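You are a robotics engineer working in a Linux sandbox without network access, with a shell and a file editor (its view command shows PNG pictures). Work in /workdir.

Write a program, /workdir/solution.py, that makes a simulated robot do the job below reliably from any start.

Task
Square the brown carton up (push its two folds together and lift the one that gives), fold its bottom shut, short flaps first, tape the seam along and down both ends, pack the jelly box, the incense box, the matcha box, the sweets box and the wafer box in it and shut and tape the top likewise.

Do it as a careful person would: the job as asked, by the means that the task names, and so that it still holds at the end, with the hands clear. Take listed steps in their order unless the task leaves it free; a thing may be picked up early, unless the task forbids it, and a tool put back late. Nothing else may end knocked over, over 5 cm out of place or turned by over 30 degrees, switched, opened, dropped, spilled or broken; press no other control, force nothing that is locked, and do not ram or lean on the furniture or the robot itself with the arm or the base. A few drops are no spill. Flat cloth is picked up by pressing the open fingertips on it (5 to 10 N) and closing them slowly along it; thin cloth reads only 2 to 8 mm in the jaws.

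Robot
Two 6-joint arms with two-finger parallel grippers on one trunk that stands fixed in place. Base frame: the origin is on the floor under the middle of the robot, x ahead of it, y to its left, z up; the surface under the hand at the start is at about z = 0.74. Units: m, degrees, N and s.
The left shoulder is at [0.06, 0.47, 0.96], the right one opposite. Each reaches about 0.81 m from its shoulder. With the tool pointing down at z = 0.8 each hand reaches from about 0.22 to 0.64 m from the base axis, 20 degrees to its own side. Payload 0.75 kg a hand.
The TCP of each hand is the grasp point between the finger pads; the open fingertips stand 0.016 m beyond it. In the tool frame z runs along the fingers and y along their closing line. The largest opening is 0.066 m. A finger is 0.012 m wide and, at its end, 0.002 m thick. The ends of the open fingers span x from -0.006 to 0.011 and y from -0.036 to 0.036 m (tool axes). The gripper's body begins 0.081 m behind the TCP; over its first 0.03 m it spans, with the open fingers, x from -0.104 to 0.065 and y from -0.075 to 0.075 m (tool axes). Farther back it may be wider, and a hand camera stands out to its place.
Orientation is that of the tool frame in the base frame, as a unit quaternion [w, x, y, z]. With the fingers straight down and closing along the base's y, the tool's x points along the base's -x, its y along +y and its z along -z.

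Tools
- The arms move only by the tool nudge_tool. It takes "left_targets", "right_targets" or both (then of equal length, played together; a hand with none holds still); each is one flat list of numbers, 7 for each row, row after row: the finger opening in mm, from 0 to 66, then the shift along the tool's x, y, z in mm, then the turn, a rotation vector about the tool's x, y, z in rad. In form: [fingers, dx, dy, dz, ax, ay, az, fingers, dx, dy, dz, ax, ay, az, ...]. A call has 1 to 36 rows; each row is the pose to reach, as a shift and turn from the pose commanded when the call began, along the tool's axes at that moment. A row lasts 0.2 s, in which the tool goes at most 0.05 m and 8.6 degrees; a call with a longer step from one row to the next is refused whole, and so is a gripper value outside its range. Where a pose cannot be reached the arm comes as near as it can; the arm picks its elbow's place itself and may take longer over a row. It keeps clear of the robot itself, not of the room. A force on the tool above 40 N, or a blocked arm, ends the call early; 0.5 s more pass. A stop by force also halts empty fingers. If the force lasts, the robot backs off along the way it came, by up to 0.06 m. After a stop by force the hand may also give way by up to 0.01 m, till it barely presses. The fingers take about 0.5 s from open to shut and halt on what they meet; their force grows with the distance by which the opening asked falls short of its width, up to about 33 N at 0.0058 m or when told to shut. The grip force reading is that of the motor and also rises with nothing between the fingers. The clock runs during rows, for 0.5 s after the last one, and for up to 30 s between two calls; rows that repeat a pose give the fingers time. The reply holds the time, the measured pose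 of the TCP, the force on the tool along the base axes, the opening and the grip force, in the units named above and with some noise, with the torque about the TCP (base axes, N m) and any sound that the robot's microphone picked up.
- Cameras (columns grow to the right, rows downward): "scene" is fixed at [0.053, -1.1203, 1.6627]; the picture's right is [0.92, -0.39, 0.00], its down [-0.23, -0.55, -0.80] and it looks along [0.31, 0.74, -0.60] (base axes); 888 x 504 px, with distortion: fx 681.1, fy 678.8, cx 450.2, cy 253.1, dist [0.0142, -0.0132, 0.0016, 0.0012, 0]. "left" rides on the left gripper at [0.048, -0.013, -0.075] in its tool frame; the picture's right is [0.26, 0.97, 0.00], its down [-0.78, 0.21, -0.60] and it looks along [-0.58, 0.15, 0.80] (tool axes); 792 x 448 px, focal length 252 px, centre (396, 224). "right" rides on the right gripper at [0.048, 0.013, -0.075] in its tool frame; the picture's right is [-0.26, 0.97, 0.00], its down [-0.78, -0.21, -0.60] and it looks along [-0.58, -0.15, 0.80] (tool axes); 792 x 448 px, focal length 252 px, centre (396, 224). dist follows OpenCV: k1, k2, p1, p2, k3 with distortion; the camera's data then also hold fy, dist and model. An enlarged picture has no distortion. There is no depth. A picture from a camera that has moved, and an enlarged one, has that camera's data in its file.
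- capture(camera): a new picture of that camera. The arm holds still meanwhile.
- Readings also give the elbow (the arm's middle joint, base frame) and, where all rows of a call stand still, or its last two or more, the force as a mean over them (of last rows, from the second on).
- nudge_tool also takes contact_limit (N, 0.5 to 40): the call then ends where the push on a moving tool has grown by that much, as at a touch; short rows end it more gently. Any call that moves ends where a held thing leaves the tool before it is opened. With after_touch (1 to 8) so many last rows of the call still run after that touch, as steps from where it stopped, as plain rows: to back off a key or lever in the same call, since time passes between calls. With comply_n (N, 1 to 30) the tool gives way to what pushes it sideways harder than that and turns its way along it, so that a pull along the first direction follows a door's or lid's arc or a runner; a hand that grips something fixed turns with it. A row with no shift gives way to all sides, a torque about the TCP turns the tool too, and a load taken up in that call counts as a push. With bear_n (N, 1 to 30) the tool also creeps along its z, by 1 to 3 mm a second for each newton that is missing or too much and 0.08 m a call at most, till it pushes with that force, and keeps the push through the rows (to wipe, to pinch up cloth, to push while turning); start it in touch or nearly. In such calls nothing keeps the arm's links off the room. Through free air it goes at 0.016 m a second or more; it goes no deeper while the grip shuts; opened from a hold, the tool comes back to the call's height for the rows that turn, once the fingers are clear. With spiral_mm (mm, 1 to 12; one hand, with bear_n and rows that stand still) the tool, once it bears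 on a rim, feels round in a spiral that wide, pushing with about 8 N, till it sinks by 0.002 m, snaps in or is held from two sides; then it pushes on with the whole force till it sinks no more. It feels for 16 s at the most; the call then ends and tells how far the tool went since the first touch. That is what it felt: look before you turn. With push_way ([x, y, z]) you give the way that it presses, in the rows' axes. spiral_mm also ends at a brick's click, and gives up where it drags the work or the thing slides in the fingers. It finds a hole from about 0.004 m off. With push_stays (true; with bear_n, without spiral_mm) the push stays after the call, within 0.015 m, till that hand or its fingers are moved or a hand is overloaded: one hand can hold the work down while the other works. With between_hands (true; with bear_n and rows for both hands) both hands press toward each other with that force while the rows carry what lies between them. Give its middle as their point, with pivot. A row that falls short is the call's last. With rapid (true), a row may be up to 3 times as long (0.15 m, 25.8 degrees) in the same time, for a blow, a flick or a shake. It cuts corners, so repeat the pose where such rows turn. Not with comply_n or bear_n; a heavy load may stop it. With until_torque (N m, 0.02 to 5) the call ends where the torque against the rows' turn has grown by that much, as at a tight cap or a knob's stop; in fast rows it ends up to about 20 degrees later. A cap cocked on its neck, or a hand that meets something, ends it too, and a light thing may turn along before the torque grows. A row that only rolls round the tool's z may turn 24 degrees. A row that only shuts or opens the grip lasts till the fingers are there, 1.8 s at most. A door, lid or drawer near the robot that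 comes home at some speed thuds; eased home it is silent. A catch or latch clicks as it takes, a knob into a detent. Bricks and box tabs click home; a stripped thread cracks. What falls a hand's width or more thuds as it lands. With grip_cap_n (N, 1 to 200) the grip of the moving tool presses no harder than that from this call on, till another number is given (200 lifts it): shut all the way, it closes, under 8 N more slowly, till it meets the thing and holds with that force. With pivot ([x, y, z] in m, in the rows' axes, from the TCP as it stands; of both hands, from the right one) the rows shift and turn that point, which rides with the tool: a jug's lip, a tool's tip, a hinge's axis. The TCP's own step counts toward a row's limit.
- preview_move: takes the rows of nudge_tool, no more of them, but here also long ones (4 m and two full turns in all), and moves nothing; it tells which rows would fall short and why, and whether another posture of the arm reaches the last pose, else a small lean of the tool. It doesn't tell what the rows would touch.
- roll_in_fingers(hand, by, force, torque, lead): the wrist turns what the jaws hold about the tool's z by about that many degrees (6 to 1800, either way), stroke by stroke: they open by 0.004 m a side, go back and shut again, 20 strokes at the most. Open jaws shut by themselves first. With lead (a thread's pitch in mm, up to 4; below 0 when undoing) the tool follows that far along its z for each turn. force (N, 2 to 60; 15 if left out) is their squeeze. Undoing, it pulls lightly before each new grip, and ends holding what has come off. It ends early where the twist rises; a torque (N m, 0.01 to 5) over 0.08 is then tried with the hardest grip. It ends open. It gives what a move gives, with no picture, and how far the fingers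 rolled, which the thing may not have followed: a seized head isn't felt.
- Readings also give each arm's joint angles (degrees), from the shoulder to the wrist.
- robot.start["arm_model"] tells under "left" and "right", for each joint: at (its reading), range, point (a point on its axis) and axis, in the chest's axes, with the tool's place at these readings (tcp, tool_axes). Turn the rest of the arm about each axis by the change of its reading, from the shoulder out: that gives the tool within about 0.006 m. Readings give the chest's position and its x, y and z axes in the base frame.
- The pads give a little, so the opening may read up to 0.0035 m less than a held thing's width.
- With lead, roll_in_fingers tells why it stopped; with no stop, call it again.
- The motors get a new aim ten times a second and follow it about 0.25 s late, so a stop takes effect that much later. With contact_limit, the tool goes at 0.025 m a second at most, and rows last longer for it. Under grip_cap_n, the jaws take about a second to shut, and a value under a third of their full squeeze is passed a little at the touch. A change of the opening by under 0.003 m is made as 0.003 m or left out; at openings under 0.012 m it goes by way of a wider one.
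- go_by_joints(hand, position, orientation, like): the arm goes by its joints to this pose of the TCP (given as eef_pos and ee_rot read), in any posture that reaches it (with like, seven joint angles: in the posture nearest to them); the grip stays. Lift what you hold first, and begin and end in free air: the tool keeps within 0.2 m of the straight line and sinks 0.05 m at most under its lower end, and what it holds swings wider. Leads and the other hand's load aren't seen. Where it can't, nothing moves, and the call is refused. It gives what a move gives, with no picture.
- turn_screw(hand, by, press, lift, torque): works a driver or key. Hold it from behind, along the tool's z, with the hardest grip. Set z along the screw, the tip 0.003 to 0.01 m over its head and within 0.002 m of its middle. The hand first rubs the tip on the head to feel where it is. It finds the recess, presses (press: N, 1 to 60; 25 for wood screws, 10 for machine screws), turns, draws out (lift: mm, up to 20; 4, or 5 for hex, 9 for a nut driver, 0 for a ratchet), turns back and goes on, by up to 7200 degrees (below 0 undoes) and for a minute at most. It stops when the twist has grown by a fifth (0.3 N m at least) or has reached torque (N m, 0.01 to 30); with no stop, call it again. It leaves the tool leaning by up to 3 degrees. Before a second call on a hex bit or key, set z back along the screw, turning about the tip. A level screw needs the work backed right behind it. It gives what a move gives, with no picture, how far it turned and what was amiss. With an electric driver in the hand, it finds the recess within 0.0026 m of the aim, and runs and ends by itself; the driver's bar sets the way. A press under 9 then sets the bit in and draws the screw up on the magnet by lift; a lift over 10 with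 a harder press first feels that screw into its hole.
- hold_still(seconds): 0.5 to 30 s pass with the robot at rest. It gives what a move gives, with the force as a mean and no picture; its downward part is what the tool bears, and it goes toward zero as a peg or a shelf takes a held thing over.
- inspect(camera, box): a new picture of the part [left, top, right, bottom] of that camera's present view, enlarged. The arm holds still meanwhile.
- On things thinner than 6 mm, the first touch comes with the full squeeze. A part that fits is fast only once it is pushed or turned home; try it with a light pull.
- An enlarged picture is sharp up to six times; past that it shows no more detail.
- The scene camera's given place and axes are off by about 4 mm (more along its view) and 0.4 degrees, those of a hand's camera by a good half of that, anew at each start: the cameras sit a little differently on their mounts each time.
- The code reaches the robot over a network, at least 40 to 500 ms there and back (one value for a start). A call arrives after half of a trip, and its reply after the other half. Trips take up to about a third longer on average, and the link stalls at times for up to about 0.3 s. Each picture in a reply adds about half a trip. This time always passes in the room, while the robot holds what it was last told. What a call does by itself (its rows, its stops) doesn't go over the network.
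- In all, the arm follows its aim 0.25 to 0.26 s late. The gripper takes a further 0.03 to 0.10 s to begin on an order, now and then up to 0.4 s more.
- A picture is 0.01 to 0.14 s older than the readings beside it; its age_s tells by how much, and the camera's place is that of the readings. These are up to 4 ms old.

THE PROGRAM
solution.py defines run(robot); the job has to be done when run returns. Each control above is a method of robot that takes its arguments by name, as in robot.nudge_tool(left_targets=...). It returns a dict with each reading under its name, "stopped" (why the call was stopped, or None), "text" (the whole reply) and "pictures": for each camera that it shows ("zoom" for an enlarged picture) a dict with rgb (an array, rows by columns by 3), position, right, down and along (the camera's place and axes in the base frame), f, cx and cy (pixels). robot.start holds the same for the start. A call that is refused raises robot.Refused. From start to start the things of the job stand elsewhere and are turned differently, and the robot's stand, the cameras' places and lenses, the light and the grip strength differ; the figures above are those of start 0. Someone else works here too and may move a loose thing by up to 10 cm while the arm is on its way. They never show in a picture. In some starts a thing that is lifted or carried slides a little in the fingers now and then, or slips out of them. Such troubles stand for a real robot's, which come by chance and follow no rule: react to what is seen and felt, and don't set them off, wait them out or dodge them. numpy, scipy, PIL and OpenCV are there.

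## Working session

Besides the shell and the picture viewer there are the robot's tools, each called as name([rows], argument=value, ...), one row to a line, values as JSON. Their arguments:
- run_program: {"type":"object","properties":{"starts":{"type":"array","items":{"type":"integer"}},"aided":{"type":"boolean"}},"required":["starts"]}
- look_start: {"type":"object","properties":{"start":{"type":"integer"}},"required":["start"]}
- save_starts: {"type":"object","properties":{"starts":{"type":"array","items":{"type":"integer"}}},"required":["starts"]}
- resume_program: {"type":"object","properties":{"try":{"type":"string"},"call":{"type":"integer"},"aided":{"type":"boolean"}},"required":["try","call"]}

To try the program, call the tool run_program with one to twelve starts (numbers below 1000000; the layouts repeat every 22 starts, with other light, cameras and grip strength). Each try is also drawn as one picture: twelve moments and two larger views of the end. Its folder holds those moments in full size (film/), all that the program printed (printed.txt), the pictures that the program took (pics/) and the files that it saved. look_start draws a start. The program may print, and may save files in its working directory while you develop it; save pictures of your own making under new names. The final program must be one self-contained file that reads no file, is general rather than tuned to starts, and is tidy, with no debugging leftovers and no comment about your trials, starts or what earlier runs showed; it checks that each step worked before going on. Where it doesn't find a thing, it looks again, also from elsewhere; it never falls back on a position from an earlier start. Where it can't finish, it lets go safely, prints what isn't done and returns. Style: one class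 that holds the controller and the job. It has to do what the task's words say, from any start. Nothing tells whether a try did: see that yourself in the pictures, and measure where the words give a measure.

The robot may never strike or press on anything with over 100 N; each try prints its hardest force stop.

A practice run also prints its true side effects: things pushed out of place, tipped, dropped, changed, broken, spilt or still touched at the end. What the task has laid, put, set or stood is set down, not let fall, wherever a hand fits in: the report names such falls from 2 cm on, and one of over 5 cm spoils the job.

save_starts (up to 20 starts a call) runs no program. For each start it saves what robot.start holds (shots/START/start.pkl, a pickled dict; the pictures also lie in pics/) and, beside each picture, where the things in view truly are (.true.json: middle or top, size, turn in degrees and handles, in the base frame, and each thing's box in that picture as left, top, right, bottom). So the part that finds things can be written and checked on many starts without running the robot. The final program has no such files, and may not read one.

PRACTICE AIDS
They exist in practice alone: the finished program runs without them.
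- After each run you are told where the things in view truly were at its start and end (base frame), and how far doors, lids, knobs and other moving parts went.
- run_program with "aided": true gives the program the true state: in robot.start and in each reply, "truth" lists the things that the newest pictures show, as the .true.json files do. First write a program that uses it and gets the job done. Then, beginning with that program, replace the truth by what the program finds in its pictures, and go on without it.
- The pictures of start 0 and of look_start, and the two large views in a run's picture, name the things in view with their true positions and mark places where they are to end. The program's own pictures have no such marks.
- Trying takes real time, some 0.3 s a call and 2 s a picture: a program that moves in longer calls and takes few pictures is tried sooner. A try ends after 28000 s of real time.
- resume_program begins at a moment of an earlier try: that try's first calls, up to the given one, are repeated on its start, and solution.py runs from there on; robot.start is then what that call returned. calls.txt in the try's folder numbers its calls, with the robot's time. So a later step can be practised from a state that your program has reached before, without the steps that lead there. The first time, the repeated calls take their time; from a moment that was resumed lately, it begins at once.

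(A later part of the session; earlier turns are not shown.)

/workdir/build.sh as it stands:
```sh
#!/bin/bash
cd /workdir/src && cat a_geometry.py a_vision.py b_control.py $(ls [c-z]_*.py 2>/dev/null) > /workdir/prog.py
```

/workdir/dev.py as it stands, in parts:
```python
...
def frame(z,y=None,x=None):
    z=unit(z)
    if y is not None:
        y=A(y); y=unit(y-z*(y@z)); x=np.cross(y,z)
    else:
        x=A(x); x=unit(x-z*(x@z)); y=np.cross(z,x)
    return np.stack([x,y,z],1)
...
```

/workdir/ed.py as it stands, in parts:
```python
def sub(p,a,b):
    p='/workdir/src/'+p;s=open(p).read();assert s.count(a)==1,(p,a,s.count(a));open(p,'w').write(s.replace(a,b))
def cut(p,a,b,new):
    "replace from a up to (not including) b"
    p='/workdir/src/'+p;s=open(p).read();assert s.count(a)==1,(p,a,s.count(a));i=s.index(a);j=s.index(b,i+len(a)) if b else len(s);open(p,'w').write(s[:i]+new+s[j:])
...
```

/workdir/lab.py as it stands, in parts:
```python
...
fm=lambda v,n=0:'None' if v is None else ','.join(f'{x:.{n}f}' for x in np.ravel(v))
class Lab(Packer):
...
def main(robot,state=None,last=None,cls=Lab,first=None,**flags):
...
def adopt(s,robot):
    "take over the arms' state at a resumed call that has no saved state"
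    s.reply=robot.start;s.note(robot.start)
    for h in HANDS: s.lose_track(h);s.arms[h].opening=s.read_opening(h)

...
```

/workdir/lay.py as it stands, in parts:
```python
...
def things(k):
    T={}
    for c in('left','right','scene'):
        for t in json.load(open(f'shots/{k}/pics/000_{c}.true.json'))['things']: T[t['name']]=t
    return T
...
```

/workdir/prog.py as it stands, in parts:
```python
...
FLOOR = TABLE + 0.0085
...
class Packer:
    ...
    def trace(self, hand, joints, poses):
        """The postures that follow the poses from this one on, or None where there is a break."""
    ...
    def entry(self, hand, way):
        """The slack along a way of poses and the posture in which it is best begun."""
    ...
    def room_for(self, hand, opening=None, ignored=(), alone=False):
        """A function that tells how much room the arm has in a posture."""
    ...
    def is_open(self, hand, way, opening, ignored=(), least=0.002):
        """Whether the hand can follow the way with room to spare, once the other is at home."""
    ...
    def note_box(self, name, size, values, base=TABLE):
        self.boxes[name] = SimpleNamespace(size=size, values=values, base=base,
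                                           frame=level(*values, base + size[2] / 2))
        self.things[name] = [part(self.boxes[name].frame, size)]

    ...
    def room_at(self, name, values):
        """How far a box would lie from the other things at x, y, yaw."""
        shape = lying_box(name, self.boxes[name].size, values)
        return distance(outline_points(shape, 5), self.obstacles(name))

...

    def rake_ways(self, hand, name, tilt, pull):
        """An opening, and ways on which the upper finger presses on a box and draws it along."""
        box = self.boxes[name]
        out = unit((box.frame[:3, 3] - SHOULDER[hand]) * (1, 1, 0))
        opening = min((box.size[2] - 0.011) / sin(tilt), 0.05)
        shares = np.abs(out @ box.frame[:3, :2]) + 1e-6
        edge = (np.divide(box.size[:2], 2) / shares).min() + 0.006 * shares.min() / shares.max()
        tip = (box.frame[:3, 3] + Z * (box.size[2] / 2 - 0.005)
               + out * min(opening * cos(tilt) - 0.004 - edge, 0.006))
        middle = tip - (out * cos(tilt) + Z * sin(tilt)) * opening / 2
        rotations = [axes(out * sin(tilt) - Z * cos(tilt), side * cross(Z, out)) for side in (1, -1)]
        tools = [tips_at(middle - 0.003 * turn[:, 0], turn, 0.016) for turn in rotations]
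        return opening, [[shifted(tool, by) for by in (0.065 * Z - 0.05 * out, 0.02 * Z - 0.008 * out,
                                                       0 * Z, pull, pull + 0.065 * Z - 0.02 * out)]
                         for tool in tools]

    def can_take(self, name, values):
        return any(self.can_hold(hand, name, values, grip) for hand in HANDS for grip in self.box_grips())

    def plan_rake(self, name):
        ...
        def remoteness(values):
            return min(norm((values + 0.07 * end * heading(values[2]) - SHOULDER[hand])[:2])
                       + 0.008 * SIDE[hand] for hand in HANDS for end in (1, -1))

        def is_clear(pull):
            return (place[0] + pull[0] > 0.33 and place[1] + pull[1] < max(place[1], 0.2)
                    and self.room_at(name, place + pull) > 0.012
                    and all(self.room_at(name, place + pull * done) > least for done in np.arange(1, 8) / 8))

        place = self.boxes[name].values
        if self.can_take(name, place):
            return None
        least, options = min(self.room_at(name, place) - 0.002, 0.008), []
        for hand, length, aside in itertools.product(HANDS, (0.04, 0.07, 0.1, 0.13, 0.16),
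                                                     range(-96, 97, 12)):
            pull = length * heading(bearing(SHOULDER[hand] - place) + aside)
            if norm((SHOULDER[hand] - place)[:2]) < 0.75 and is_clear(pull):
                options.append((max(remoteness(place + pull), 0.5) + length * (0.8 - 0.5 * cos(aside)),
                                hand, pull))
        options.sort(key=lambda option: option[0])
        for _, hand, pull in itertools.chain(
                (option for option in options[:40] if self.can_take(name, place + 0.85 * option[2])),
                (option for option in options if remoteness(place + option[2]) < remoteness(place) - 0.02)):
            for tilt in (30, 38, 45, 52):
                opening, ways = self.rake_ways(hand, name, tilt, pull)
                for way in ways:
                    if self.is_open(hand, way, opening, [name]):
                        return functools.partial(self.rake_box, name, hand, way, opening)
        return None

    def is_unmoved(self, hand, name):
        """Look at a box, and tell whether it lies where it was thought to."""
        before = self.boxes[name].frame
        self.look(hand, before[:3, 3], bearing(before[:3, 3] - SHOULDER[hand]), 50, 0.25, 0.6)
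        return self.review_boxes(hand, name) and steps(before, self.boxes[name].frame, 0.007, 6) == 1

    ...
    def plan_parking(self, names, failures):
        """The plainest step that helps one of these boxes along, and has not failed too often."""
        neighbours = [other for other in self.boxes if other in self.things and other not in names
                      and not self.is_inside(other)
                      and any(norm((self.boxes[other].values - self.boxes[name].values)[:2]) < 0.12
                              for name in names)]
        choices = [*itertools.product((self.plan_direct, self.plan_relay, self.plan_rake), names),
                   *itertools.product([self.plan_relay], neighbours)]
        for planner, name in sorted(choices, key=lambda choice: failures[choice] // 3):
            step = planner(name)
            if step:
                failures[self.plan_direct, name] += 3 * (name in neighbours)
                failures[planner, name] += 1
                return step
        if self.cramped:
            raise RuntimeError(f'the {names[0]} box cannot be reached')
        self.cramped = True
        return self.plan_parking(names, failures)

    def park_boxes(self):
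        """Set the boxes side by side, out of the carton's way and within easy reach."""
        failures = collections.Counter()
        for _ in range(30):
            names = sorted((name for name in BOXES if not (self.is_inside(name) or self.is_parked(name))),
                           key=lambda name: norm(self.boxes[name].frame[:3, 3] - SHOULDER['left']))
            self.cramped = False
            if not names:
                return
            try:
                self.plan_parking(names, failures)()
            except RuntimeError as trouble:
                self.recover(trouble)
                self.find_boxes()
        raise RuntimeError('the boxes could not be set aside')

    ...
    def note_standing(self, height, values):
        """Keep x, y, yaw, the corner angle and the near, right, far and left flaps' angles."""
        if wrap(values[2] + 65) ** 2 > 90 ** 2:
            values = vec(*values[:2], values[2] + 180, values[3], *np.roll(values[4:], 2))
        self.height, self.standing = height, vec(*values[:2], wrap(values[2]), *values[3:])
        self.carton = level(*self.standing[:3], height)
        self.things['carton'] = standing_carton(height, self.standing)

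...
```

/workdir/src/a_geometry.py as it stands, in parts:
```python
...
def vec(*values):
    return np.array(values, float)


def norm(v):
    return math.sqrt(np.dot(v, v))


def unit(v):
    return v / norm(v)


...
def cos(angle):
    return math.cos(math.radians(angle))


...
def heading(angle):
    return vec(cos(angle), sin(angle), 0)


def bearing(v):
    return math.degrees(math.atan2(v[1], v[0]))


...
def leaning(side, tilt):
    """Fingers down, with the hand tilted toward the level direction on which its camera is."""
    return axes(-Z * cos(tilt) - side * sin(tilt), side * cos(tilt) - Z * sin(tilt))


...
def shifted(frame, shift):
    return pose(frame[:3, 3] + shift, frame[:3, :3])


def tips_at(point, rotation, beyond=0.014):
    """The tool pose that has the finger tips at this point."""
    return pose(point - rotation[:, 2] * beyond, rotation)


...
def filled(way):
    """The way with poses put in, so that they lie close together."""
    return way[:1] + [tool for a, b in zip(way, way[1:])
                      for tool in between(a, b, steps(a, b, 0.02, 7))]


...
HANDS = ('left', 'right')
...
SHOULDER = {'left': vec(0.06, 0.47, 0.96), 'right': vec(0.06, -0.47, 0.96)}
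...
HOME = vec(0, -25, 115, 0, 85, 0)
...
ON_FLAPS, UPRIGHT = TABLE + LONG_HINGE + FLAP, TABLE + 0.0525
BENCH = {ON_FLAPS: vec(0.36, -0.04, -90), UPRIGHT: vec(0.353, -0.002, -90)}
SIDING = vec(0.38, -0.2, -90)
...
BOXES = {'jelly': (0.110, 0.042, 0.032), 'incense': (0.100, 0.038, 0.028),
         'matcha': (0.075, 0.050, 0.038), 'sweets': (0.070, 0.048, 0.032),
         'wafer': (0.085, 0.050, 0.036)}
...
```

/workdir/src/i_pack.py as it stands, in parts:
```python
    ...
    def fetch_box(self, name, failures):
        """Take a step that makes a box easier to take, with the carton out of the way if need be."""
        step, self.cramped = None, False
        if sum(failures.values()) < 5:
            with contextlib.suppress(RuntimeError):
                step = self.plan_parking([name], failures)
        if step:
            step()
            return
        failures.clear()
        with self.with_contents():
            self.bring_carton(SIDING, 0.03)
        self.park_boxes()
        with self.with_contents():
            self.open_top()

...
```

View /workdir/v/a.png

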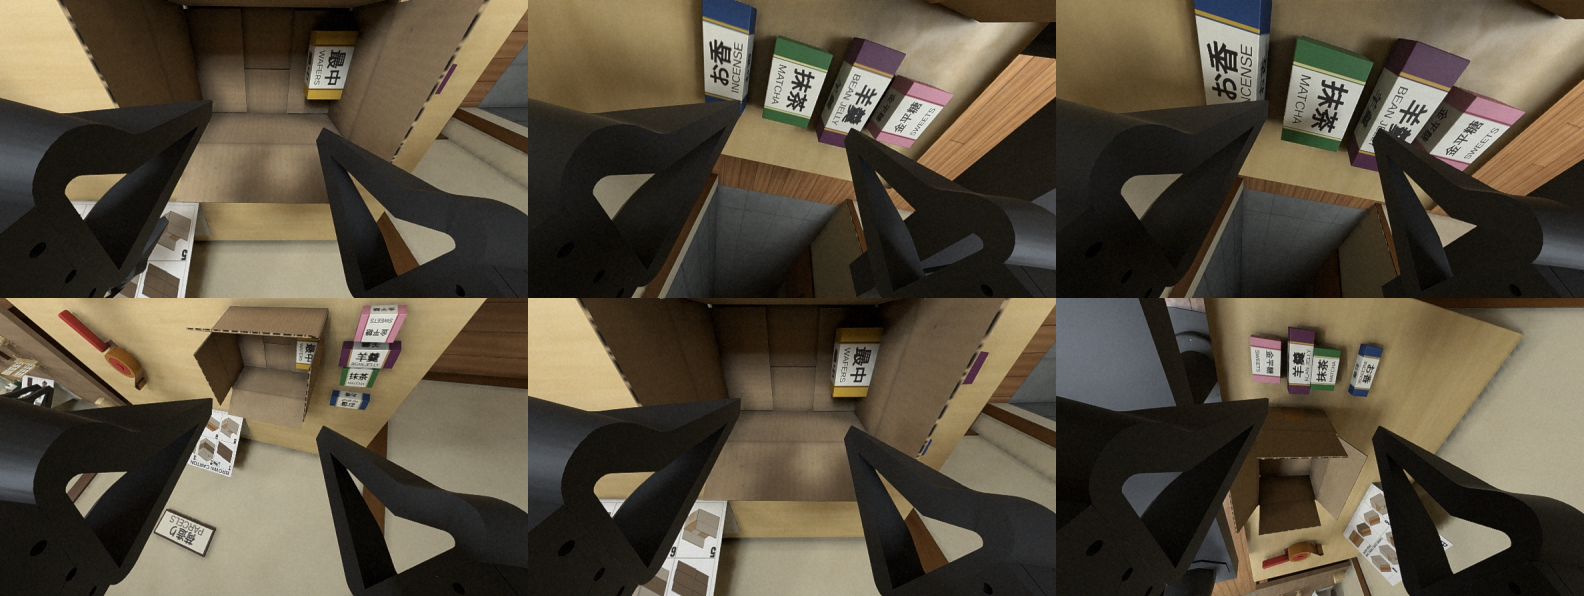

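```bash
cd /workdir && cat src/b_control.py | sed -n 1,330p
```

```text
class Packer:
    """The controller of both arms and their cameras, and the job."""

    def __init__(self, robot):
        self.robot = robot
        self.reply = robot.start
        self.random = np.random.default_rng(0)
        self.things, self.boxes, self.searched, self.cramped = {}, {}, {}, False
        self.flats, self.sightings, self.recalibrated = [], [], False
        self.lying = self.standing = self.carton = self.height = None
        self.seen, self.taped, self.one_strip, self.sounds = False, False, False, []
        self.gun, self.gun_home, self.gun_out = None, None, False
        self.gun_in_hand = held_gun(GUN_IN_HAND)
        self.scene_error = np.eye(4)
        self.tints = {camera: np.zeros((0, 2)) for camera in HANDS + ('scene',)}
        self.arms = {}
        for hand in HANDS:
            joints, camera = self.read_joints(hand), robot.start['pictures'][hand]
            self.arms[hand] = SimpleNamespace(
                joints=joints, rub=np.zeros(6), command=self.read_tool(hand), exact=False,
                opening=WIDE, load=[], origin=None, errors=np.zeros(18),
                mount=inverse(self.read_tool(hand)) @ camera_frame(camera))

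    # ------------------------------------------------------------ readings and kinematics

    def read_joints(self, hand):
        return np.delete(vec(*self.reply[hand + '_joint angles']), 2)

    def read_tool(self, hand):
        rotation = Rotation.from_quat(np.roll(self.reply[hand + '_ee_rot'], -1)).as_matrix()
        return pose(self.reply[hand + '_eef_pos'], rotation)

    def read_opening(self, hand):
        return self.reply[hand + '_opening']

    @staticmethod
    def base_error(hand, errors):
        return pose(SHOULDER[hand] + errors[9:12], spin(errors[6:9])) @ pose(-SHOULDER[hand])

    def true_tool(self, hand, joints, errors=None):
        """Where the tool truly is when the joints read like this."""
        errors = self.arms[hand].errors if errors is None else errors
        return self.base_error(hand, errors) @ links(hand, joints + errors[:6])[2]

    def aim(self, hand):
        return self.true_tool(hand, self.arms[hand].joints)

    def tool(self, hand):
        joints = self.read_joints(hand)
        return self.true_tool(hand, joints) @ inverse(links(hand, joints)[2]) @ self.read_tool(hand)

    def postures(self, hand, tool):
        errors = self.arms[hand].errors
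        return [joints - errors[:6]
                for joints in solve(hand, inverse(self.base_error(hand, errors)) @ tool)]

    def trace(self, hand, joints, poses):
        """The postures that follow the poses from this one on, or None where there is a break."""
        path, least = [], min(slack(hand, joints) - 0.5, 0)
        for tool in poses:
            options = self.postures(hand, tool)
            if not options:
                return None
            nearest = min(options, key=lambda option: np.abs(option - joints).max())
            if np.abs(nearest - joints).max() > 70 or slack(hand, nearest) < least:
                return None
            joints = nearest
            path.append(joints)
        return path

    def entry(self, hand, way):
        """The slack along a way of poses and the posture in which it is best begun."""
        options = []
        for joints in self.postures(hand, way[0]):
            path = self.trace(hand, joints, filled(way))
            if path:
                least = min(min(slack(hand, q), abs(q[4])) for q in path)
                travel = np.abs(joints - self.arms[hand].joints).max()
                options.append((min(least, 12) - travel / 60, least, joints))
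        return max(options, key=lambda option: option[0])[1:] if options else (-1, None)

    # ------------------------------------------------------------ motion

    def call(self, control, **arguments):
        try:
            reply = getattr(self.robot, control)(**arguments)
        except self.robot.Refused as refusal:
            raise RuntimeError(f'{control} was refused: {refusal}') from refusal
        if 'left_eef_pos' in reply:
            self.reply = reply
        for heard in re.findall(r'heard: (.*)', reply['text']):
            self.sounds += heard.split(', ')
        return reply

    def wait(self, seconds):
        self.call('hold_still', seconds=seconds)

    @staticmethod
    def command_for(hand, joints, rub):
        """The posture to ask for, so that the soft joints come to rest in the given one."""
        return joints - sag(hand, joints) + rub * JOINT_FRICTION

    def lose_track(self, hand):
        """After a stop the robot holds the measured pose instead of the one asked for."""
        arm = self.arms[hand]
        arm.joints, arm.command, arm.exact = self.read_joints(hand), self.read_tool(hand), False

    def jump(self, hand, joints):
        """Go to a posture by the joints, which also ties the commanded pose down again."""
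        arm = self.arms[hand]
        rub = np.clip(arm.rub + (joints - arm.joints) / 0.15, -1, 1)
        asked = self.command_for(hand, joints, rub)
        command = links(hand, asked)[2]
        reply = self.call('go_by_joints', hand=hand, position=command[:3, 3].tolist(),
                          orientation=np.roll(Rotation.from_matrix(command[:3, :3]).as_quat(),
                                              1).tolist(),
                          like=np.insert(asked, 2, 0).tolist())
        if reply['stopped']:
            self.lose_track(hand)
            raise RuntimeError(f'the {hand} arm was stopped: {reply["stopped"]}')
        arm.joints, arm.rub, arm.command, arm.exact = joints, rub, command, True

    def play(self, paths, **options):
        """Run through equally long lists of postures, a row of 0.2 s for each."""
        last = {hand: (self.arms[hand].joints, self.arms[hand].command) for hand in paths}
        rubs = {hand: self.arms[hand].rub for hand in paths}
        begin, rows = {hand: last[hand][1] for hand in paths}, []
        for postures in zip(*paths.values()):
            commands = {}
            for hand, joints in zip(paths, postures):
                rubs[hand] = np.clip(rubs[hand] + (joints - last[hand][0]) / 0.15, -1, 1)
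                commands[hand] = links(hand, self.command_for(hand, joints, rubs[hand]))[2]
            count = max(steps(last[hand][1], commands[hand], 0.048, 8.3) for hand in paths)
            rows += zip(*(between(last[hand][1], commands[hand], count) for hand in paths))
            last = {hand: (joints, commands[hand]) for hand, joints in zip(paths, postures)}
        while rows:
            done = self.send(begin, rows[:36], options)
            begin, rows = dict(zip(paths, rows[done - 1])), rows[done:]
        for hand in paths:
            arm = self.arms[hand]
            (arm.joints, arm.command), arm.rub = last[hand], rubs[hand]

    def send(self, begin, rows, options):
        """Send rows of poses for the hands that are commanded to begin, and tell how many ran."""
        targets = {hand + '_targets': [
            float(value) for shift, turn in (offset(begin[hand], tool) for tool in poses)
            for value in (self.arms[hand].opening * 1000, *shift * 1000, *np.radians(turn))]
            for hand, poses in zip(begin, zip(*rows))}
        reply = self.call('nudge_tool', **targets, **options)
        if not reply['stopped'] and 'out of reach' not in reply['text']:
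            return len(rows)
        short = re.search(r'row (\d+):[^;]*; short by ([\d.]+) m and ([\d.]+) deg', reply['text'])
        if reply['stopped'] or not short or float(short[2]) > 0.006 or float(short[3]) > 5:
            for hand in begin:
                self.lose_track(hand)
            raise RuntimeError(f'a move was cut short: {reply["stopped"] or "out of reach"}')
        for hand in begin:
            self.arms[hand].exact = False
        return min(int(short[1]), len(rows), key=lambda count: sum(
            steps(tool, self.read_tool(hand), 0.002, 1) for hand, tool in zip(begin, rows[count - 1])))

    def follow(self, ways, speed=0.12, turn=30, hold=0, **options):
        """Move the hands together in straight lines through their lists of poses."""
        ways = {hand: [self.aim(hand)] + list(way) for hand, way in ways.items()}
        counts = np.max([[steps(a, b, speed * 0.2, turn * 0.2) for a, b in zip(way, way[1:])]
                         for way in ways.values()], axis=0)
        paths = {}
        for hand, way in ways.items():
            poses = [tool for a, b, count in zip(way, way[1:], counts)
                     for tool in between(a, b, count)]
            path = self.trace(hand, self.arms[hand].joints, poses)
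            if path is None:
                raise RuntimeError(f'the {hand} hand cannot reach {way[-1][:3, 3].round(3)}')
            paths[hand] = path + path[-1:] * hold
        self.play(paths, **options)

    def move(self, hand, *way, **options):
        self.follow({hand: way}, **options)

    def shift(self, hand, by, **options):
        self.move(hand, shifted(self.aim(hand), by), **options)

    def grip(self, hand, opening, **options):
        self.arms[hand].opening = opening
        self.play({hand: [self.arms[hand].joints] * 3}, **options)
        return self.read_opening(hand)

    # ------------------------------------------------------------ ways through free air

    def hulls(self, hand, joints, opening):
        upper, fore, _ = links(hand, joints)
        tool = self.true_tool(hand, joints)
        return ([apply(upper, UPPER_ARM_HULL), apply(fore, FOREARM_HULL)]
                + [apply(tool, hull) for hull in hand_hulls(hand, round(opening, 3))])

    def arm_points(self, hand, joints, opening=None):
        arm = self.arms[hand]
        load = placed(self.true_tool(hand, joints), arm.load)
        return np.concatenate(self.hulls(hand, joints, arm.opening if opening is None else opening)
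                              + [outline_points([p], 4) for p in load])

    def obstacles(self, *ignored):
        return [p for name, shape in self.things.items() if name not in ignored for p in shape]

    def room_for_load(self, hand, joints):
        """How far the thing in a hand keeps from the robot's body and the hand's own upper arm."""
        if not self.arms[hand].load:
            return math.inf
        load = placed(self.true_tool(hand, joints), self.arms[hand].load)
        return min(room_to_body(outline_points(load, 3)),
                   distance(apply(links(hand, joints)[0], UPPER_ARM_HULL), load) - 0.02)

    def room_for(self, hand, opening=None, ignored=(), alone=False):
        """A function that tells how much room the arm has in a posture."""
        other = cKDTree(self.arm_points(OTHER[hand], HOME if alone else self.arms[OTHER[hand]].joints))
        obstacles = [thickened(p) for p in self.obstacles(*ignored)]

        def room(joints):
            points = self.arm_points(hand, joints, opening)
            return min(points[:, 2].min() - TABLE, distance(points, obstacles),
                       other.query(points, distance_upper_bound=0.1)[0].min() - 0.025,
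                       slack(hand, joints) / 250, self.room_for_load(hand, joints))
        return room

    def is_open(self, hand, way, opening, ignored=(), least=0.002):
        """Whether the hand can follow the way with room to spare, once the other is at home."""
        if not all(self.postures(hand, tool) for tool in way):
            return False
        spare, joints = self.entry(hand, way)
        room = self.room_for(hand, opening, ignored, alone=True)
        return spare > 1 and all(room(q) >= least
                                 for q in reversed(self.trace(hand, joints, filled(way))))

    @staticmethod
    def joint_line(a, b):
        """Postures from a to b, close enough for one row each."""
        count = math.ceil(max(np.abs(b - a)[3:].max() / 8, np.abs(b - a)[:3].sum() / 6, 1))
        return list(np.linspace(a, b, count + 1)[1:])

    def route(self, hand, goal):
        """The corners of a short way to the goal posture that touches nothing."""
        start, room = self.arms[hand].joints, self.room_for(hand)
        ends = [(self.true_tool(hand, joints), room(joints)) for joints in (start, goal)]

        def is_free(joints):
            place = self.true_tool(hand, joints)[:3, 3]
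            return room(joints) >= min(0.02, *(has - 0.003 + 0.15 * norm(place - tool[:3, 3])
                                               for tool, has in ends))

        nodes = [start, goal]
        for joints, (tool, _) in zip((start, goal), ends):
            inward = unit((SHOULDER[hand] - tool[:3, 3]) * (1, 1, 0))
            for by in (0.06 * Z, 0.14 * Z, 0.1 * Z + 0.08 * inward, 0.22 * Z + 0.15 * inward,
                       -0.08 * tool[:3, 2]):
                nodes += self.trace(hand, joints, [shifted(tool, by)]) or []
            nodes += [np.r_[joints[0], HOME[1:3], joints[3:]], np.r_[HOME[:3], joints[3:]]]
        nodes += [start + (goal - start) * self.random.uniform()
                  + self.random.normal((0, -20, 0, 0, 0, 0), 20) for _ in range(25)]
        nodes[2:] = [joints for joints in nodes[2:] if abs(joints[4]) > 12]
        queue, reached = [(0.0, 0.0, (0,))], set()
        weights = vec(1, 1, 1, 0.5, 0.6, 0.3)
        while queue:
            _, cost, trail = heapq.heappop(queue)
            here = nodes[trail[-1]]
            if trail[-1] in reached or len(trail) > 1 and not all(
                    map(is_free, reversed(self.joint_line(nodes[trail[-2]], here)))):
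                continue
            if trail[-1] == 1:
                return [nodes[k] for k in trail]
            reached.add(trail[-1])
            for k in set(range(len(nodes))) - reached:
                further = cost + norm((nodes[k] - here) * weights) + 5
                heapq.heappush(queue, (further + norm((goal - nodes[k]) * weights), further,
                                       trail + (k,)))
        raise RuntimeError(f'there is no free way for the {hand} arm')

    def travel(self, hand, goal, opening=None):
        """Go through free air to a posture, by another way if the robot balks at the first."""
        arm = self.arms[hand]
        arm.opening = arm.opening if opening is None else opening
        try:
            self.run_route(hand, self.route(hand, goal))
        except RuntimeError:
            if self.reply['stopped']:
                raise
            for posture in (np.r_[HOME[:3], arm.joints[3:]], np.r_[HOME[:3], goal[3:]], goal):
                self.run_route(hand, self.route(hand, posture))
        if not arm.load and abs(self.read_opening(hand) - arm.opening) > 0.004:
            self.grip(hand, arm.opening)

    def run_route(self, hand, corners):
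        self.play({hand: [joints for a, b in zip(corners, corners[1:])
                          for joints in self.joint_line(a, b)] + corners[-1:]})
        if np.abs(self.read_joints(hand) - corners[-1]).max() > 8:
            self.lose_track(hand)
            self.jump(hand, corners[-1])
        elif not self.arms[hand].exact:
            with contextlib.suppress(RuntimeError):
                self.jump(hand, corners[-1])

    def enter(self, ways, opening=None):
        """Bring each hand to the first pose of its way, in a posture that can follow the way."""
        postures = {hand: self.entry(hand, way)[1] for hand, way in ways.items()}
        for hand, joints in postures.items():
            if joints is None:
                raise RuntimeError(f'the way from {ways[hand][0][:3, 3].round(3)} is out of '
                                   f'reach for the {hand} hand')
        for hand, joints in postures.items():
            self.travel(hand, joints, opening)

    def go_home(self, *hands, posture=HOME):
        for hand in hands:
            if np.abs(self.arms[hand].joints - posture).max() > 1:
                self.travel(hand, posture)

    def withdraw(self, hand):
        """Take a hand back and up, away from what it may touch."""
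        tool = self.aim(hand)
        back, inward = -tool[:3, 2], unit((SHOULDER[hand] - tool[:3, 3]) * (1, 1, 0))
        for by in (0.08 * unit(back + Z), 0.08 * unit(back + Z + inward), 0.05 * Z, 0.04 * back):
            if self.trace(hand, self.arms[hand].joints, between(tool, shifted(tool, by), 4)):
                return self.shift(hand, by, speed=0.08)
        return None

    def set_down(self, hand):
        """Bring what a hand holds back to where it was taken, or else straight down."""
        arm = self.arms[hand]
        try:
```

```bash
cd /workdir; cat ed.py; cat lab_solution.py; grep -n "SIDING\|^BENCH\|^SLOTS\|^ROOM\|^FLOOR\|^TABLE" src/*.py | head -20
```

```text
def sub(p,a,b):
    p='/workdir/src/'+p;s=open(p).read();assert s.count(a)==1,(p,a,s.count(a));open(p,'w').write(s.replace(a,b))
def cut(p,a,b,new):
    "replace from a up to (not including) b"
    p='/workdir/src/'+p;s=open(p).read();assert s.count(a)==1,(p,a,s.count(a));i=s.index(a);j=s.index(b,i+len(a)) if b else len(s);open(p,'w').write(s[:i]+new+s[j:])
G,V,C,K,B='a_geometry.py','a_vision.py','b_control.py','c_calibrate.py','e_boxes.py'
import sys;sys.path.insert(0,'/workdir')
from lab import *
def run(robot):
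    main(robot)
src/a_geometry.py:22:TABLE = 0.74
src/a_geometry.py:283:BENCH = {ON_FLAPS: vec(0.36, -0.04, -90), UPRIGHT: vec(0.353, -0.002, -90)}
src/a_geometry.py:284:SIDING = vec(0.38, -0.2, -90)
src/a_geometry.py:341:SLOTS = {name: vec(0.298 + 0.068 * k, 0.21, 90)
src/a_geometry.py:346:FLOOR = TABLE + 0.0085
src/i_pack.py:227:            self.bring_carton(SIDING, 0.03)
```

```bash
cd /workdir
cat > /tmp/a.py <<'E'
from ed import *
sub(B,'''    def rake_ways(self, hand, name, tilt, pull):
        """An opening, and ways on which the upper finger presses on a box and draws it along."""
        box = self.boxes[name]
        out = unit((box.frame[:3, 3] - SHOULDER[hand]) * (1, 1, 0))
''','''    def rake_ways(self, name, out, tilt, pull):
        """An opening, and ways on which the upper finger presses on a box and draws it along.

        The fingers point down and, by the tilt, in the direction out.
        """
        box = self.boxes[name]
''')
cut(B,'''        def is_clear(pull):''','''    def is_unmoved''','''        def is_clear(pull):
            goal = place + pull
            return (goal[0] > min(place[0] - 0.005, 0.33) and goal[1] < max(place[1] + 0.005, 0.2)
                    and remoteness(goal) < max(remoteness(place), 0.5) + 0.01
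                    and self.room_at(name, goal) > 0.012
                    and all(self.room_at(name, place + pull * done) > least for done in np.arange(1, 8) / 8))

        place = self.boxes[name].values
        if self.can_take(name, place):
            return None
        least, options = min(self.room_at(name, place) - 0.002, 0.008), []
        for hand, length, aside in itertools.product(HANDS, (0.025, 0.04, 0.07, 0.1, 0.13, 0.16),
                                                     range(-180, 180, 12)):
            pull = length * heading(bearing(SHOULDER[hand] - place) + aside)
            if norm((SHOULDER[hand] - place)[:2]) < 0.75 and is_clear(pull):
                options.append((max(remoteness(place + pull), 0.5) + length * (0.8 - 0.5 * cos(aside)),
                                hand, pull))
        options.sort(key=lambda option: option[0])
        for _, hand, pull in itertools.chain(
                (option for option in options[:40] if self.can_take(name, place + 0.85 * option[2])),
                (option for option in options if remoteness(place + option[2]) < remoteness(place) - 0.02)):
            away = unit((place - SHOULDER[hand]) * (1, 1, 0))
            for out, tilt in itertools.product([away] * int(away @ unit(pull) < 0.11) + [-unit(pull)],
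                                               (30, 38, 45, 52)):
                opening, ways = self.rake_ways(name, out, tilt, pull)
                for way in ways:
                    if self.is_open(hand, way, opening, [name]):
                        return functools.partial(self.rake_box, name, hand, way, opening)
        return None

''')
cut(B,'''        choices = [*itertools.product((self.plan_direct''','''    def park_boxes''','''        planners = (self.plan_direct, self.plan_relay, self.plan_rake)
        choices = [*itertools.product([False], planners, names),
                   *itertools.product([False], [self.plan_relay], neighbours),
                   *itertools.product([True], planners, names),
                   *itertools.product([True], planners[1:], neighbours)]
        for self.cramped, planner, name in sorted(choices, key=lambda choice: failures[choice] // 3):
            step = planner(name)
            if step:
                for cramped in (False, True):
                    failures[cramped, self.plan_direct, name] += 3 * (name in neighbours)
                failures[self.cramped, planner, name] += 1
                return step
        raise RuntimeError(f'the {names[0]} box cannot be reached')

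''')
sub(B,'''            self.cramped = False
            if not names:''','''            if not names:''')
sub('i_pack.py','step, self.cramped = None, False','step = None')
E
python - < /tmp/a.py && ./build.sh && grep -n cramped src/*.py | cut -c1-150
cat > /tmp/a.py <<'E'
from lab import *
s=Lab(None,'114_start209:over')
for h in HANDS: s.arms[h].joints=HOME.copy()
def setup(place):
    s.note_standing(UPRIGHT,vec(*place,90,-30,0,-30,0))
    s.things.pop('wafer',None)
    for n,p in dict(jelly=(.360,.212,92),incense=(.503,.212,-90),matcha=(.406,.209,92),sweets=(.300,.210,-90)).items(): s.note_box(n,BOXES[n],vec(*p))
for place in (BENCH[UPRIGHT],SIDING):
    setup(place);t=time.time()
    try:
        st=s.plan_parking(['matcha'],collections.Counter());print(st.func.__name__,st.args[:2],s.cramped)
        if 'rake' in str(st.args) or len(st.args[2])==5: w=st.args[2];print(fm((w[3]-w[2])[:3,3]*1000),fm(w[2][:3,2],2),st.args[3])
    except RuntimeError as e: print(e)
    print(time.time()-t)
E
python - < /tmp/a.py
```

```text
src/b_control.py:10:        self.things, self.boxes, self.searched, self.cramped = {}, {}, {}, False
src/e_boxes.py:86:        return min(self.boxes[name].size[1] + (0.012 if self.cramped else 0.016), WIDE)
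src/e_boxes.py:91:        Where it is cramped, the fingers' sloping backs may nudge a neighbour.
src/e_boxes.py:95:                            self.jaws_for(name) - 0.012 * self.cramped, (name,))
src/e_boxes.py:266:        for self.cramped, planner, name in sorted(choices, key=lambda choice: failures[choice] // 3):
src/e_boxes.py:269:                for cramped in (False, True):
src/e_boxes.py:270:                    failures[cramped, self.plan_direct, name] += 3 * (name in neighbours)
src/e_boxes.py:271:                failures[self.cramped, planner, name] += 1
src/i_pack.py:130:        for self.cramped, grip in itertools.product((False, True), grips):
the matcha box cannot be reached
5.413543224334717
g ('incense', 'left') False
4.846725940704346
```

```bash
cd /workdir && cat > /tmp/b.py <<'E'
from lab import *
s=Lab(None,'114_start209:over')
for h in HANDS: s.arms[h].joints=HOME.copy()
def setup(place):
    s.note_standing(UPRIGHT,vec(*place,90,-30,0,-30,0))
    s.things.pop('wafer',None)
    for n,p in dict(jelly=(.360,.212,92),incense=(.503,.212,-90),matcha=(.406,.209,92),sweets=(.300,.210,-90)).items(): s.note_box(n,BOXES[n],vec(*p))
E
cat /tmp/b.py > /tmp/a.py; cat >> /tmp/a.py <<'E'
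setup(SIDING);n='matcha';p=s.boxes[n].values;s.cramped=False
print(s.can_take(n,p),s.room_at(n,p))
for pull in (.025*X,-.1*Y,-.07*Y):
  print('pull',pull,s.room_at(n,p+pull),[round(s.room_at(n,p+pull*d/8),4) for d in range(1,8)],s.can_take(n,p+.85*pull))
  for tilt in (15,30,45):
    o,W=s.rake_ways(n,-unit(pull),tilt,pull)
    for w in W:
        sp,q=s.entry('left',w)
        print(tilt,round(o,3),round(sp),None if q is None else [round(s.room_for('left',o,[n],alone=True)(j)*1000) for j in s.trace('left',q,filled(w))])
E
python - < /tmp/a.py; grep -n "def hand_hulls" -A22 src/a_geometry.py; grep -n "def tips_at" -A8 src/a_geometry.py; grep -n "def leaning" -A8 src/a_geometry.py;  grep -n "def axes" -A8 src/a_geometry.py
```

```text
False -0.00013272044722910034
pull [0.025 0.    0.   ] 0.024852050228248285 [0.003, 0.0061, 0.0092, 0.0124, 0.0155, 0.0186, 0.0217] True
15 0.05 25 [56, 45, 34, 23, 20, 20, 15, 10, 1, 8, 24, 40, 56]
15 0.05 24 [56, 45, 34, 23, 20, 20, 15, 10, 1, 8, 24, 40, 56]
30 0.05 12 [44, 32, 21, 17, 13, 10, 7, 0, -5, 2, 11, 27, 44]
30 0.05 12 [44, 32, 21, 17, 13, 10, 7, 0, -5, 2, 11, 27, 44]
45 0.038 -1 None
45 0.038 -1 None
pull [-0.  -0.1 -0. ] 0.012042632031281912 [-0.0006, -0.001, -0.0014, -0.0019, -0.0023, -0.0028, -0.0004] True
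15 0.05 16 [52, 41, 30, 19, 16, 14, 11, 15, 15, 14, 19, 19, 36, 49, 56, 52]
15 0.05 17 [52, 41, 30, 19, 16, 13, 9, 15, 14, 13, 19, 19, 36, 49, 56, 52]
30 0.05 -1 None
30 0.05 -1 None
45 0.038 -1 None
45 0.038 -1 None
pull [-0.   -0.07 -0.  ] -0.0025756852164041492 [-0.0004, -0.0007, -0.001, -0.0014, -0.0017, -0.002, -0.0023] True
15 0.05 21 [52, 41, 30, 19, 16, 14, 11, 14, 15, 14, 14, 18, 33, 50, 66]
15 0.05 22 [52, 41, 30, 19, 16, 13, 9, 13, 14, 13, 13, 18, 34, 50, 66]
30 0.05 8 [41, 31, 20, 16, 13, 11, 7, 7, 7, 7, 7, 21, 33, 33, 31]
30 0.05 9 [41, 31, 20, 16, 13, 9, 7, 7, 7, 7, 7, 21, 33, 39, 37]
45 0.038 -1 None
45 0.038 -1 None
226:def hand_hulls(hand, opening):
227-    """The convex pieces of a hand in its tool frame: fingers, rail, bracket, camera, wrist."""
228-    gap, camera = opening * 500, 13 * SIDE[hand]
229-    finger = lattice((16, -3, 9, gap, gap + 2.5), (-58, -29, 29, gap + 7, gap + 33), (2, 2, 8))
230-    root = lattice((-58, -29, 29, gap + 7, gap + 33), (-80, -29, 29, gap + 7, gap + 41), (3, 2, 2))
231-    return [finger, finger * (1, -1, 1), root, root * (1, -1, 1),
232-            lattice((-78, -22, 22, -75, 75), (-110, -22, 22, -75, 75), (3, 7, 2)),
233-            lattice((-95, -104, -20, -26, 26), (-130, -104, -20, -26, 26), (4, 3, 2)),
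234-            lattice((-72, 42, 65, camera - 14, camera + 14), (-110, 20, 65, -27, 27), (3, 3, 2)),
235-            lattice((-110, -35, 35, -35, 35), (-220, -35, 35, -35, 35), (3, 3, 4))]
236-
237-
238-UPPER_ARM_HULL = lattice((0, -35, 35, -45, 45), (330, -35, 90, -45, 45), (2, 2, 8))
239-FOREARM_HULL = lattice((0, -35, 35, -45, 45), (300, -30, 30, -35, 35), (2, 2, 8))
240-
241-
242-# ---------------------------------------------------------------- the things
243-# A shape is a list of parts. A part is a block, or a disc if it is round, around its pose.
244-
245-def part(frame, size, colour=None, round_=False):
246-    return SimpleNamespace(pose=frame, size=tuple(size), colour=colour, round=round_)
247-
248-
115:def tips_at(point, rotation, beyond=0.014):
116-    """The tool pose that has the finger tips at this point."""
117-    return pose(point - rotation[:, 2] * beyond, rotation)
118-
119-
120-def offset(a, b):
121-    """The shift and the turn from pose a to pose b, along the axes of a."""
122-    return (b[:3, 3] - a[:3, 3]) @ a[:3, :3], spin_of(a[:3, :3].T @ b[:3, :3])
123-
88:def leaning(side, tilt):
89-    """Fingers down, with the hand tilted toward the level direction on which its camera is."""
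90-    return axes(-Z * cos(tilt) - side * sin(tilt), side * cos(tilt) - Z * sin(tilt))
91-
92-
93-def pose(position, rotation=np.eye(3)):
94-    result = np.eye(4)
95-    result[:3, :3], result[:3, 3] = rotation, position
96-    return result
81:def axes(z, x):
82-    """The rotation with this z axis whose x axis is nearest to the given one."""
83-    z = unit(z)
84-    x = unit(x - z * (x @ z))
85-    return np.array([x, cross(z, x), z]).T
86-
87-
88-def leaning(side, tilt):
89-    """Fingers down, with the hand tilted toward the level direction on which its camera is."""
```

```bash
cd /workdir && cat > /tmp/a.py <<'E'
from ed import *
sub(B,'''    def rake_ways(self, name, out, tilt, pull):
        """An opening, and ways on which the upper finger presses on a box and draws it along.

        The fingers point down and, by the tilt, in the direction out.
        """
        box = self.boxes[name]
''','''    def drag_ways(self, name, pull):
        """An opening, and ways on which the upright hand presses on a box and draws it along."""
        box = self.boxes[name]
        across = box.frame[:3, 1]
        tips = box.frame[:3, 3] + Z * (box.size[2] / 2 - 0.005) - across * 0.006 * (across @ unit(pull))
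        tools = [tips_at(tips, leaning(side * across, 0), 0.016) for side in (1, -1)]
        return 0.036, [[shifted(tool, by) for by in (0.065 * Z, 0.02 * Z, 0 * Z, pull, pull + 0.065 * Z)]
                       for tool in tools]

    def rake_ways(self, hand, name, tilt, pull):
        """An opening, and ways on which the upper finger presses on a box and draws it along."""
        box = self.boxes[name]
        out = unit((box.frame[:3, 3] - SHOULDER[hand]) * (1, 1, 0))
''')
cut(B,'''            away = unit((place - SHOULDER[hand])''','''        return None

    def is_unmoved''','''            inward = unit(pull) @ heading(bearing(SHOULDER[hand] - place)) > -0.11
            for opening, ways in [self.drag_ways(name, pull)] + [
                    self.rake_ways(hand, name, tilt, pull) for tilt in (30, 38, 45, 52) if inward]:
                for way in ways:
                    if self.is_open(hand, way, opening, [name]):
                        return functools.partial(self.rake_box, name, hand, way, opening)
''')
sub(B,'self.room_at(name, place) - 0.002, 0.008)','self.room_at(name, place) - 0.004, 0.008)')
E
python - < /tmp/a.py && ./build.sh
cat /tmp/b.py > /tmp/a.py; cat >> /tmp/a.py <<'E'
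for place in (BENCH[UPRIGHT],SIDING):
    setup(place);t=time.time()
    try:
        st=s.plan_parking(['matcha'],collections.Counter());print(st.args[:2],s.cramped)
        if len(st.args[2])==5: w=st.args[2];print(fm((w[3]-w[2])[:3,3]*1000),fm(w[2][:3,2],2),st.args[3])
    except RuntimeError as e: print(e)
    print(time.time()-t)
E
python - < /tmp/a.py; sed -n 330,420p src/b_control.py
```

```text
('matcha', 'left') False
25,5,0 0.00,0.00,-1.00 0.036
1.43546462059021
('matcha', 'left') False
25,5,0 0.00,0.00,-1.00 0.036
2.354034900665283
        try:
            if steps(self.aim(hand), arm.origin, 0.015, 10) > 1:
                self.enter({hand: [shifted(arm.origin, 0.05 * Z), arm.origin]})
            self.move(hand, arm.origin, speed=0.06, hold=1)
        except RuntimeError:
            lowest = outline_points(placed(self.aim(hand), arm.load))[:, 2].min()
            with contextlib.suppress(RuntimeError):
                self.shift(hand, min(TABLE - lowest, 0) * Z, speed=0.025, contact_limit=12)

    def let_go(self, hand):
        """Open the fingers, once what they hold has been set down."""
        arm = self.arms[hand]
        if arm.load and self.read_opening(hand) > 0.01:
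            self.set_down(hand)
        arm.load = []
        self.grip(hand, min(self.read_opening(hand) + 0.016, WIDE), grip_cap_n=200)

    def recover(self, trouble):
        """Let go of all but the tape gun, and take both hands away from the work."""
        print('Trouble:', trouble)
        for hand in HANDS:
            with contextlib.suppress(RuntimeError):
                if hand == 'left' or not self.has_gun():
                    self.let_go(hand)
        for hand in HANDS:
            with contextlib.suppress(RuntimeError):
                if self.room_for(hand)(self.arms[hand].joints) < 0.015:
                    self.withdraw(hand)

    # ------------------------------------------------------------ cameras

    def true_camera(self, hand, joints, given, errors=None):
        """Where a hand's camera truly is, from the place that the robot gives for it."""
        errors = self.arms[hand].errors if errors is None else errors
        return (self.true_tool(hand, joints, errors) @ inverse(links(hand, joints)[2]) @ given
                @ pose(errors[15:], spin(errors[12:15])))

    def picture(self, camera):
        """A new picture, with the camera's true place and the arms masked out."""
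        shot = self.call('capture', camera=camera)['pictures'][camera]
        view = SimpleNamespace(
            name=camera, given=camera_frame(shot), pose=camera_frame(shot), rgb=shot['rgb'],
            focal=vec(shot['f'], shot.get('fy', shot['f'])), centre=vec(shot['cx'], shot['cy']),
            dist=shot.get('dist'))
        if camera in HANDS:
            view.joints = self.read_joints(camera)
            view.pose = self.true_camera(camera, view.joints, view.given)
        else:
            view.pose = self.scene_error @ view.given
        hulls = []
        for hand in HANDS:
            pieces = self.hulls(hand, self.read_joints(hand), max(self.read_opening(hand), 0))
            hulls += pieces[:6] if hand == camera else pieces
        develop(view, hulls)
        if len(self.tints[camera]) < 4000:
            self.tints[camera] = np.r_[self.tints[camera], table_tints(view, self.obstacles('room'))]
        view.table = commonest(self.tints[camera])
        return view

    def viewpoints(self, hand, target, way, pitch, reach, spread=1.0, count=60, wide=None):
        """Free postures in which the camera looks at the target, each with its distance from
        the wish to look toward the bearing way, down by pitch and from so far away.
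        The picture's width lies about along the bearing wide, if that is given."""
        mount, room, found = self.arms[hand].mount, self.room_for(hand), []
        sight = axes(vec(0, -0.48, 1), X)
        for _ in range(count * 30):
            miss = self.random.normal(0, spread, 3)
            down = np.clip(pitch + 8 * miss[1], 30, 89)
            ray = heading(way + 15 * miss[0]) * cos(down) - Z * sin(down)
            eye = target - ray * reach * (1 + 0.07 * miss[2])
            roll = self.random.uniform(0, 360)
            roll = roll if wide is None else wide + 180 * (roll > 180) + 12 * spread * cos(2 * roll)
            camera = pose(eye, axes(ray, heading(roll)) @ sight.T)
            found += [(norm(miss), joints) for joints in self.postures(hand, camera @ inverse(mount))
                      if abs(joints[4]) > 15 and slack(hand, joints) > 6 and room(joints) > 0.024]
            if len(found) >= count:
                break
        return found

    def look(self, hand, target, way, pitch, reach, spread=1.0, wide=None):
        """Take a picture of the target with a hand's camera."""
        arm = self.arms[hand]
        options = (self.viewpoints(hand, target, way, pitch, reach, spread, wide=wide)
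                   or self.viewpoints(hand, target, way, pitch, reach * 1.3, 3.0))
        if not options:
            raise RuntimeError(f'the {hand} hand finds no place from which to look')
        _, joints = min(options, key=lambda o: o[0] / spread + np.abs(o[1] - arm.joints).max() / 60)
        self.travel(hand, joints, None if arm.load else WIDE)
        return self.picture(hand)

    def overviews(self, *targets):
```

```bash
cd /workdir && cat > solution.py <<'E'
import sys;sys.path.insert(0,'/workdir')
from lab import *
class L(Lab):
    def __init__(s,robot,state):
        super().__init__(robot,state);adopt(s,robot);s.n=487
        s.note_standing(UPRIGHT,vec(.352,.001,-91,90,-31,0,-28,-2))
        s.note_box('wafer',BOXES['wafer'],vec(.347,.085,-1),FLOOR)
        for n,p in dict(jelly=(.360,.212,92),incense=(.503,.212,-90),matcha=(.406,.209,92),sweets=(.300,.210,-90)).items(): s.note_box(n,BOXES[n],vec(*p))
def run(robot):
    main(robot,'114_start209:over',last='packed',cls=L)
E
```

```text
(no output)
```

resume_program(try="114_start209", call=487, aided=true)

```text
start 209: the program ran to its end; ended at 1753 s after 117 calls; force stops 0; side effects: none; picture: runs/115_start209/film.png
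truly, at the start (base frame, m): jelly box middle [0.452, 0.065, 0.756], turned -69.0 degrees; brown carton inside top [0.388, -0.244, 0.818], turned -119.0 degrees; incense box middle [0.584, -0.092, 0.754], turned 100.0 degrees; matcha box middle [0.448, -0.056, 0.759], turned 149.0 degrees; sweets box middle [0.304, 0.088, 0.756], turned -114.0 degrees; wafer box middle [0.284, -0.019, 0.758], turned 15.0 degrees; brown carton back wall middle [0.354, -0.396, 0.751], turned to 178.0 degrees (shut 90.0, open 0.0); brown carton back top flap middle [0.431, -0.44, 0.751], turned to 0.0 degrees (shut 90.0, open 0.0); brown carton front top flap middle [0.504, -0.309, 0.742], turned to 0.0 degrees (shut 90.0, open 0.0); brown carton right wall middle [0.337, -0.427, 0.744], turned to 2.0 degrees (shut 90.0, open 0.0); brown carton left wall middle [0.444, -0.235, 0.748], turned to 2.0 degrees (shut 90.0, open 0.0); brown carton right top flap middle [0.411, -0.468, 0.744], turned to -0.0 degrees (shut 90.0, open 0.0); brown carton left top flap middle [0.518, -0.276, 0.748], turned to 0.0 degrees (shut 90.0, open 0.0); brown carton back bottom flap middle [0.276, -0.353, 0.751], turned to 0.0 degrees (shut 90.0, open 0.0); brown carton front bottom flap middle [0.349, -0.222, 0.742], turned to 0.0 degrees (shut 90.0, open 0.0); brown carton right bottom flap middle [0.262, -0.386, 0.744], turned to -0.0 degrees (shut 90.0, open 0.0)
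truly, at the end (base frame, m): brown carton middle [0.278, 0.002, 0.792], turned 89.0 degrees; jelly box middle [0.346, -0.023, 0.762], turned 0.0 degrees; incense box middle [0.349, 0.027, 0.76], turned 179.0 degrees; matcha box middle [0.347, -0.083, 0.767], turned 0.0 degrees; sweets box middle [0.348, 0.004, 0.792], turned 179.0 degrees; wafer box middle [0.348, 0.087, 0.766], turned 0.0 degrees; red tape gun middle [0.417, -0.668, 0.769], turned 14.0 degrees; brown carton right top flap middle [0.356, 0.113, 0.878], turned to -0.0 degrees (shut 90.0, open 0.0); brown carton left top flap middle [0.353, -0.11, 0.878], turned to 0.0 degrees (shut 90.0, open 0.0); brown carton right wall middle [0.357, 0.113, 0.793], turned to 89.5 degrees (shut 90.0, open 0.0)
truly, parts that move: brown carton back wall turns from 90 (shut) to 0 (open) degrees: 178 at the start, 45 to 178 on the way, 90.5 at the end; brown carton back top flap turns from 90 (shut) to 0 (open) degrees: 0 at the start, -61.6 to 2.7 on the way, -32 at the end; brown carton front top flap turns from 90 (shut) to 0 (open) degrees: 0 at the start, -58.7 to 1.8 on the way, -30.4 at the end; brown carton right wall turns from 90 (shut) to 0 (open) degrees: 2 at the start, 2 to 135 on the way, 89.5 at the end; brown carton left wall turns from 90 (shut) to 0 (open) degrees: 2 at the start, 2 to 135 on the way, 89.5 at the end; brown carton right top flap turns from 90 (shut) to 0 (open) degrees: -0 at the start, -0 to -0 on the way, -0 at the end; brown carton left top flap turns from 90 (shut) to 0 (open) degrees: 0 at the start, 0 to 0 on the way, 0 at the end; brown carton back bottom flap turns from 90 (shut) to 0 (open) degrees: 0 at the start, -0.7 to 90.6 on the way, 89.5 at the end
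The carton is packed and taped. | troubles 0 cpu 11
```

```bash
cd /workdir && cat runs/115_start209/log.txt | cut -c1-220
```

```text
#505 see_packed wafer -86,-4,-26 yaw 0 tilt 1 e-4,-1,0 tilt1 | mid 356,2,793 yaw 88.5 +v tilt 1
#516 rake_box matcha l pull 25,5 now 431,211,93 err -3,-2,-0
#516 fetch_box matcha
#518 see_packed  | mid 356,2,793 yaw 88.5 +v tilt 1
#535 see_packed matcha 25,-5,-26 yaw 0 tilt 6 e-4,2,0 tilt6 | mid 356,2,793 yaw 88.5 +v tilt 1
#551 see_packed matcha 86,-2,-25 yaw 1 tilt 1 e-4,-1,-0 tilt1 | mid 355,-0,793 yaw 89.2 +v tilt 
#569 see_packed jelly 22,-6,-30 yaw 0 tilt 6 e-4,0,-0 tilt6 | mid 356,-0,793 yaw 89.2 +v tilt 
#586 see_packed incense -26,-3,-32 yaw 0 tilt 7 e-4,-3,-1 tilt7 | mid 355,2,793 yaw 89.1 +v tilt 1
#603 see_packed jelly 24,-6,-30 yaw 1 tilt 6; incense -26,-3,-32 yaw 0 tilt 7; matcha 84,-4,-25 yaw 1 tilt 1; sweets -3,-4,-0 yaw 0 tilt 5 e-5,-1,-0 tilt5; wafer -86,-6,-26 yaw 1 tilt 1 | mid 355,2,793 yaw 89.1 +v tilt 1
[packed call 603 t=1745]
The carton is packed and taped.
```

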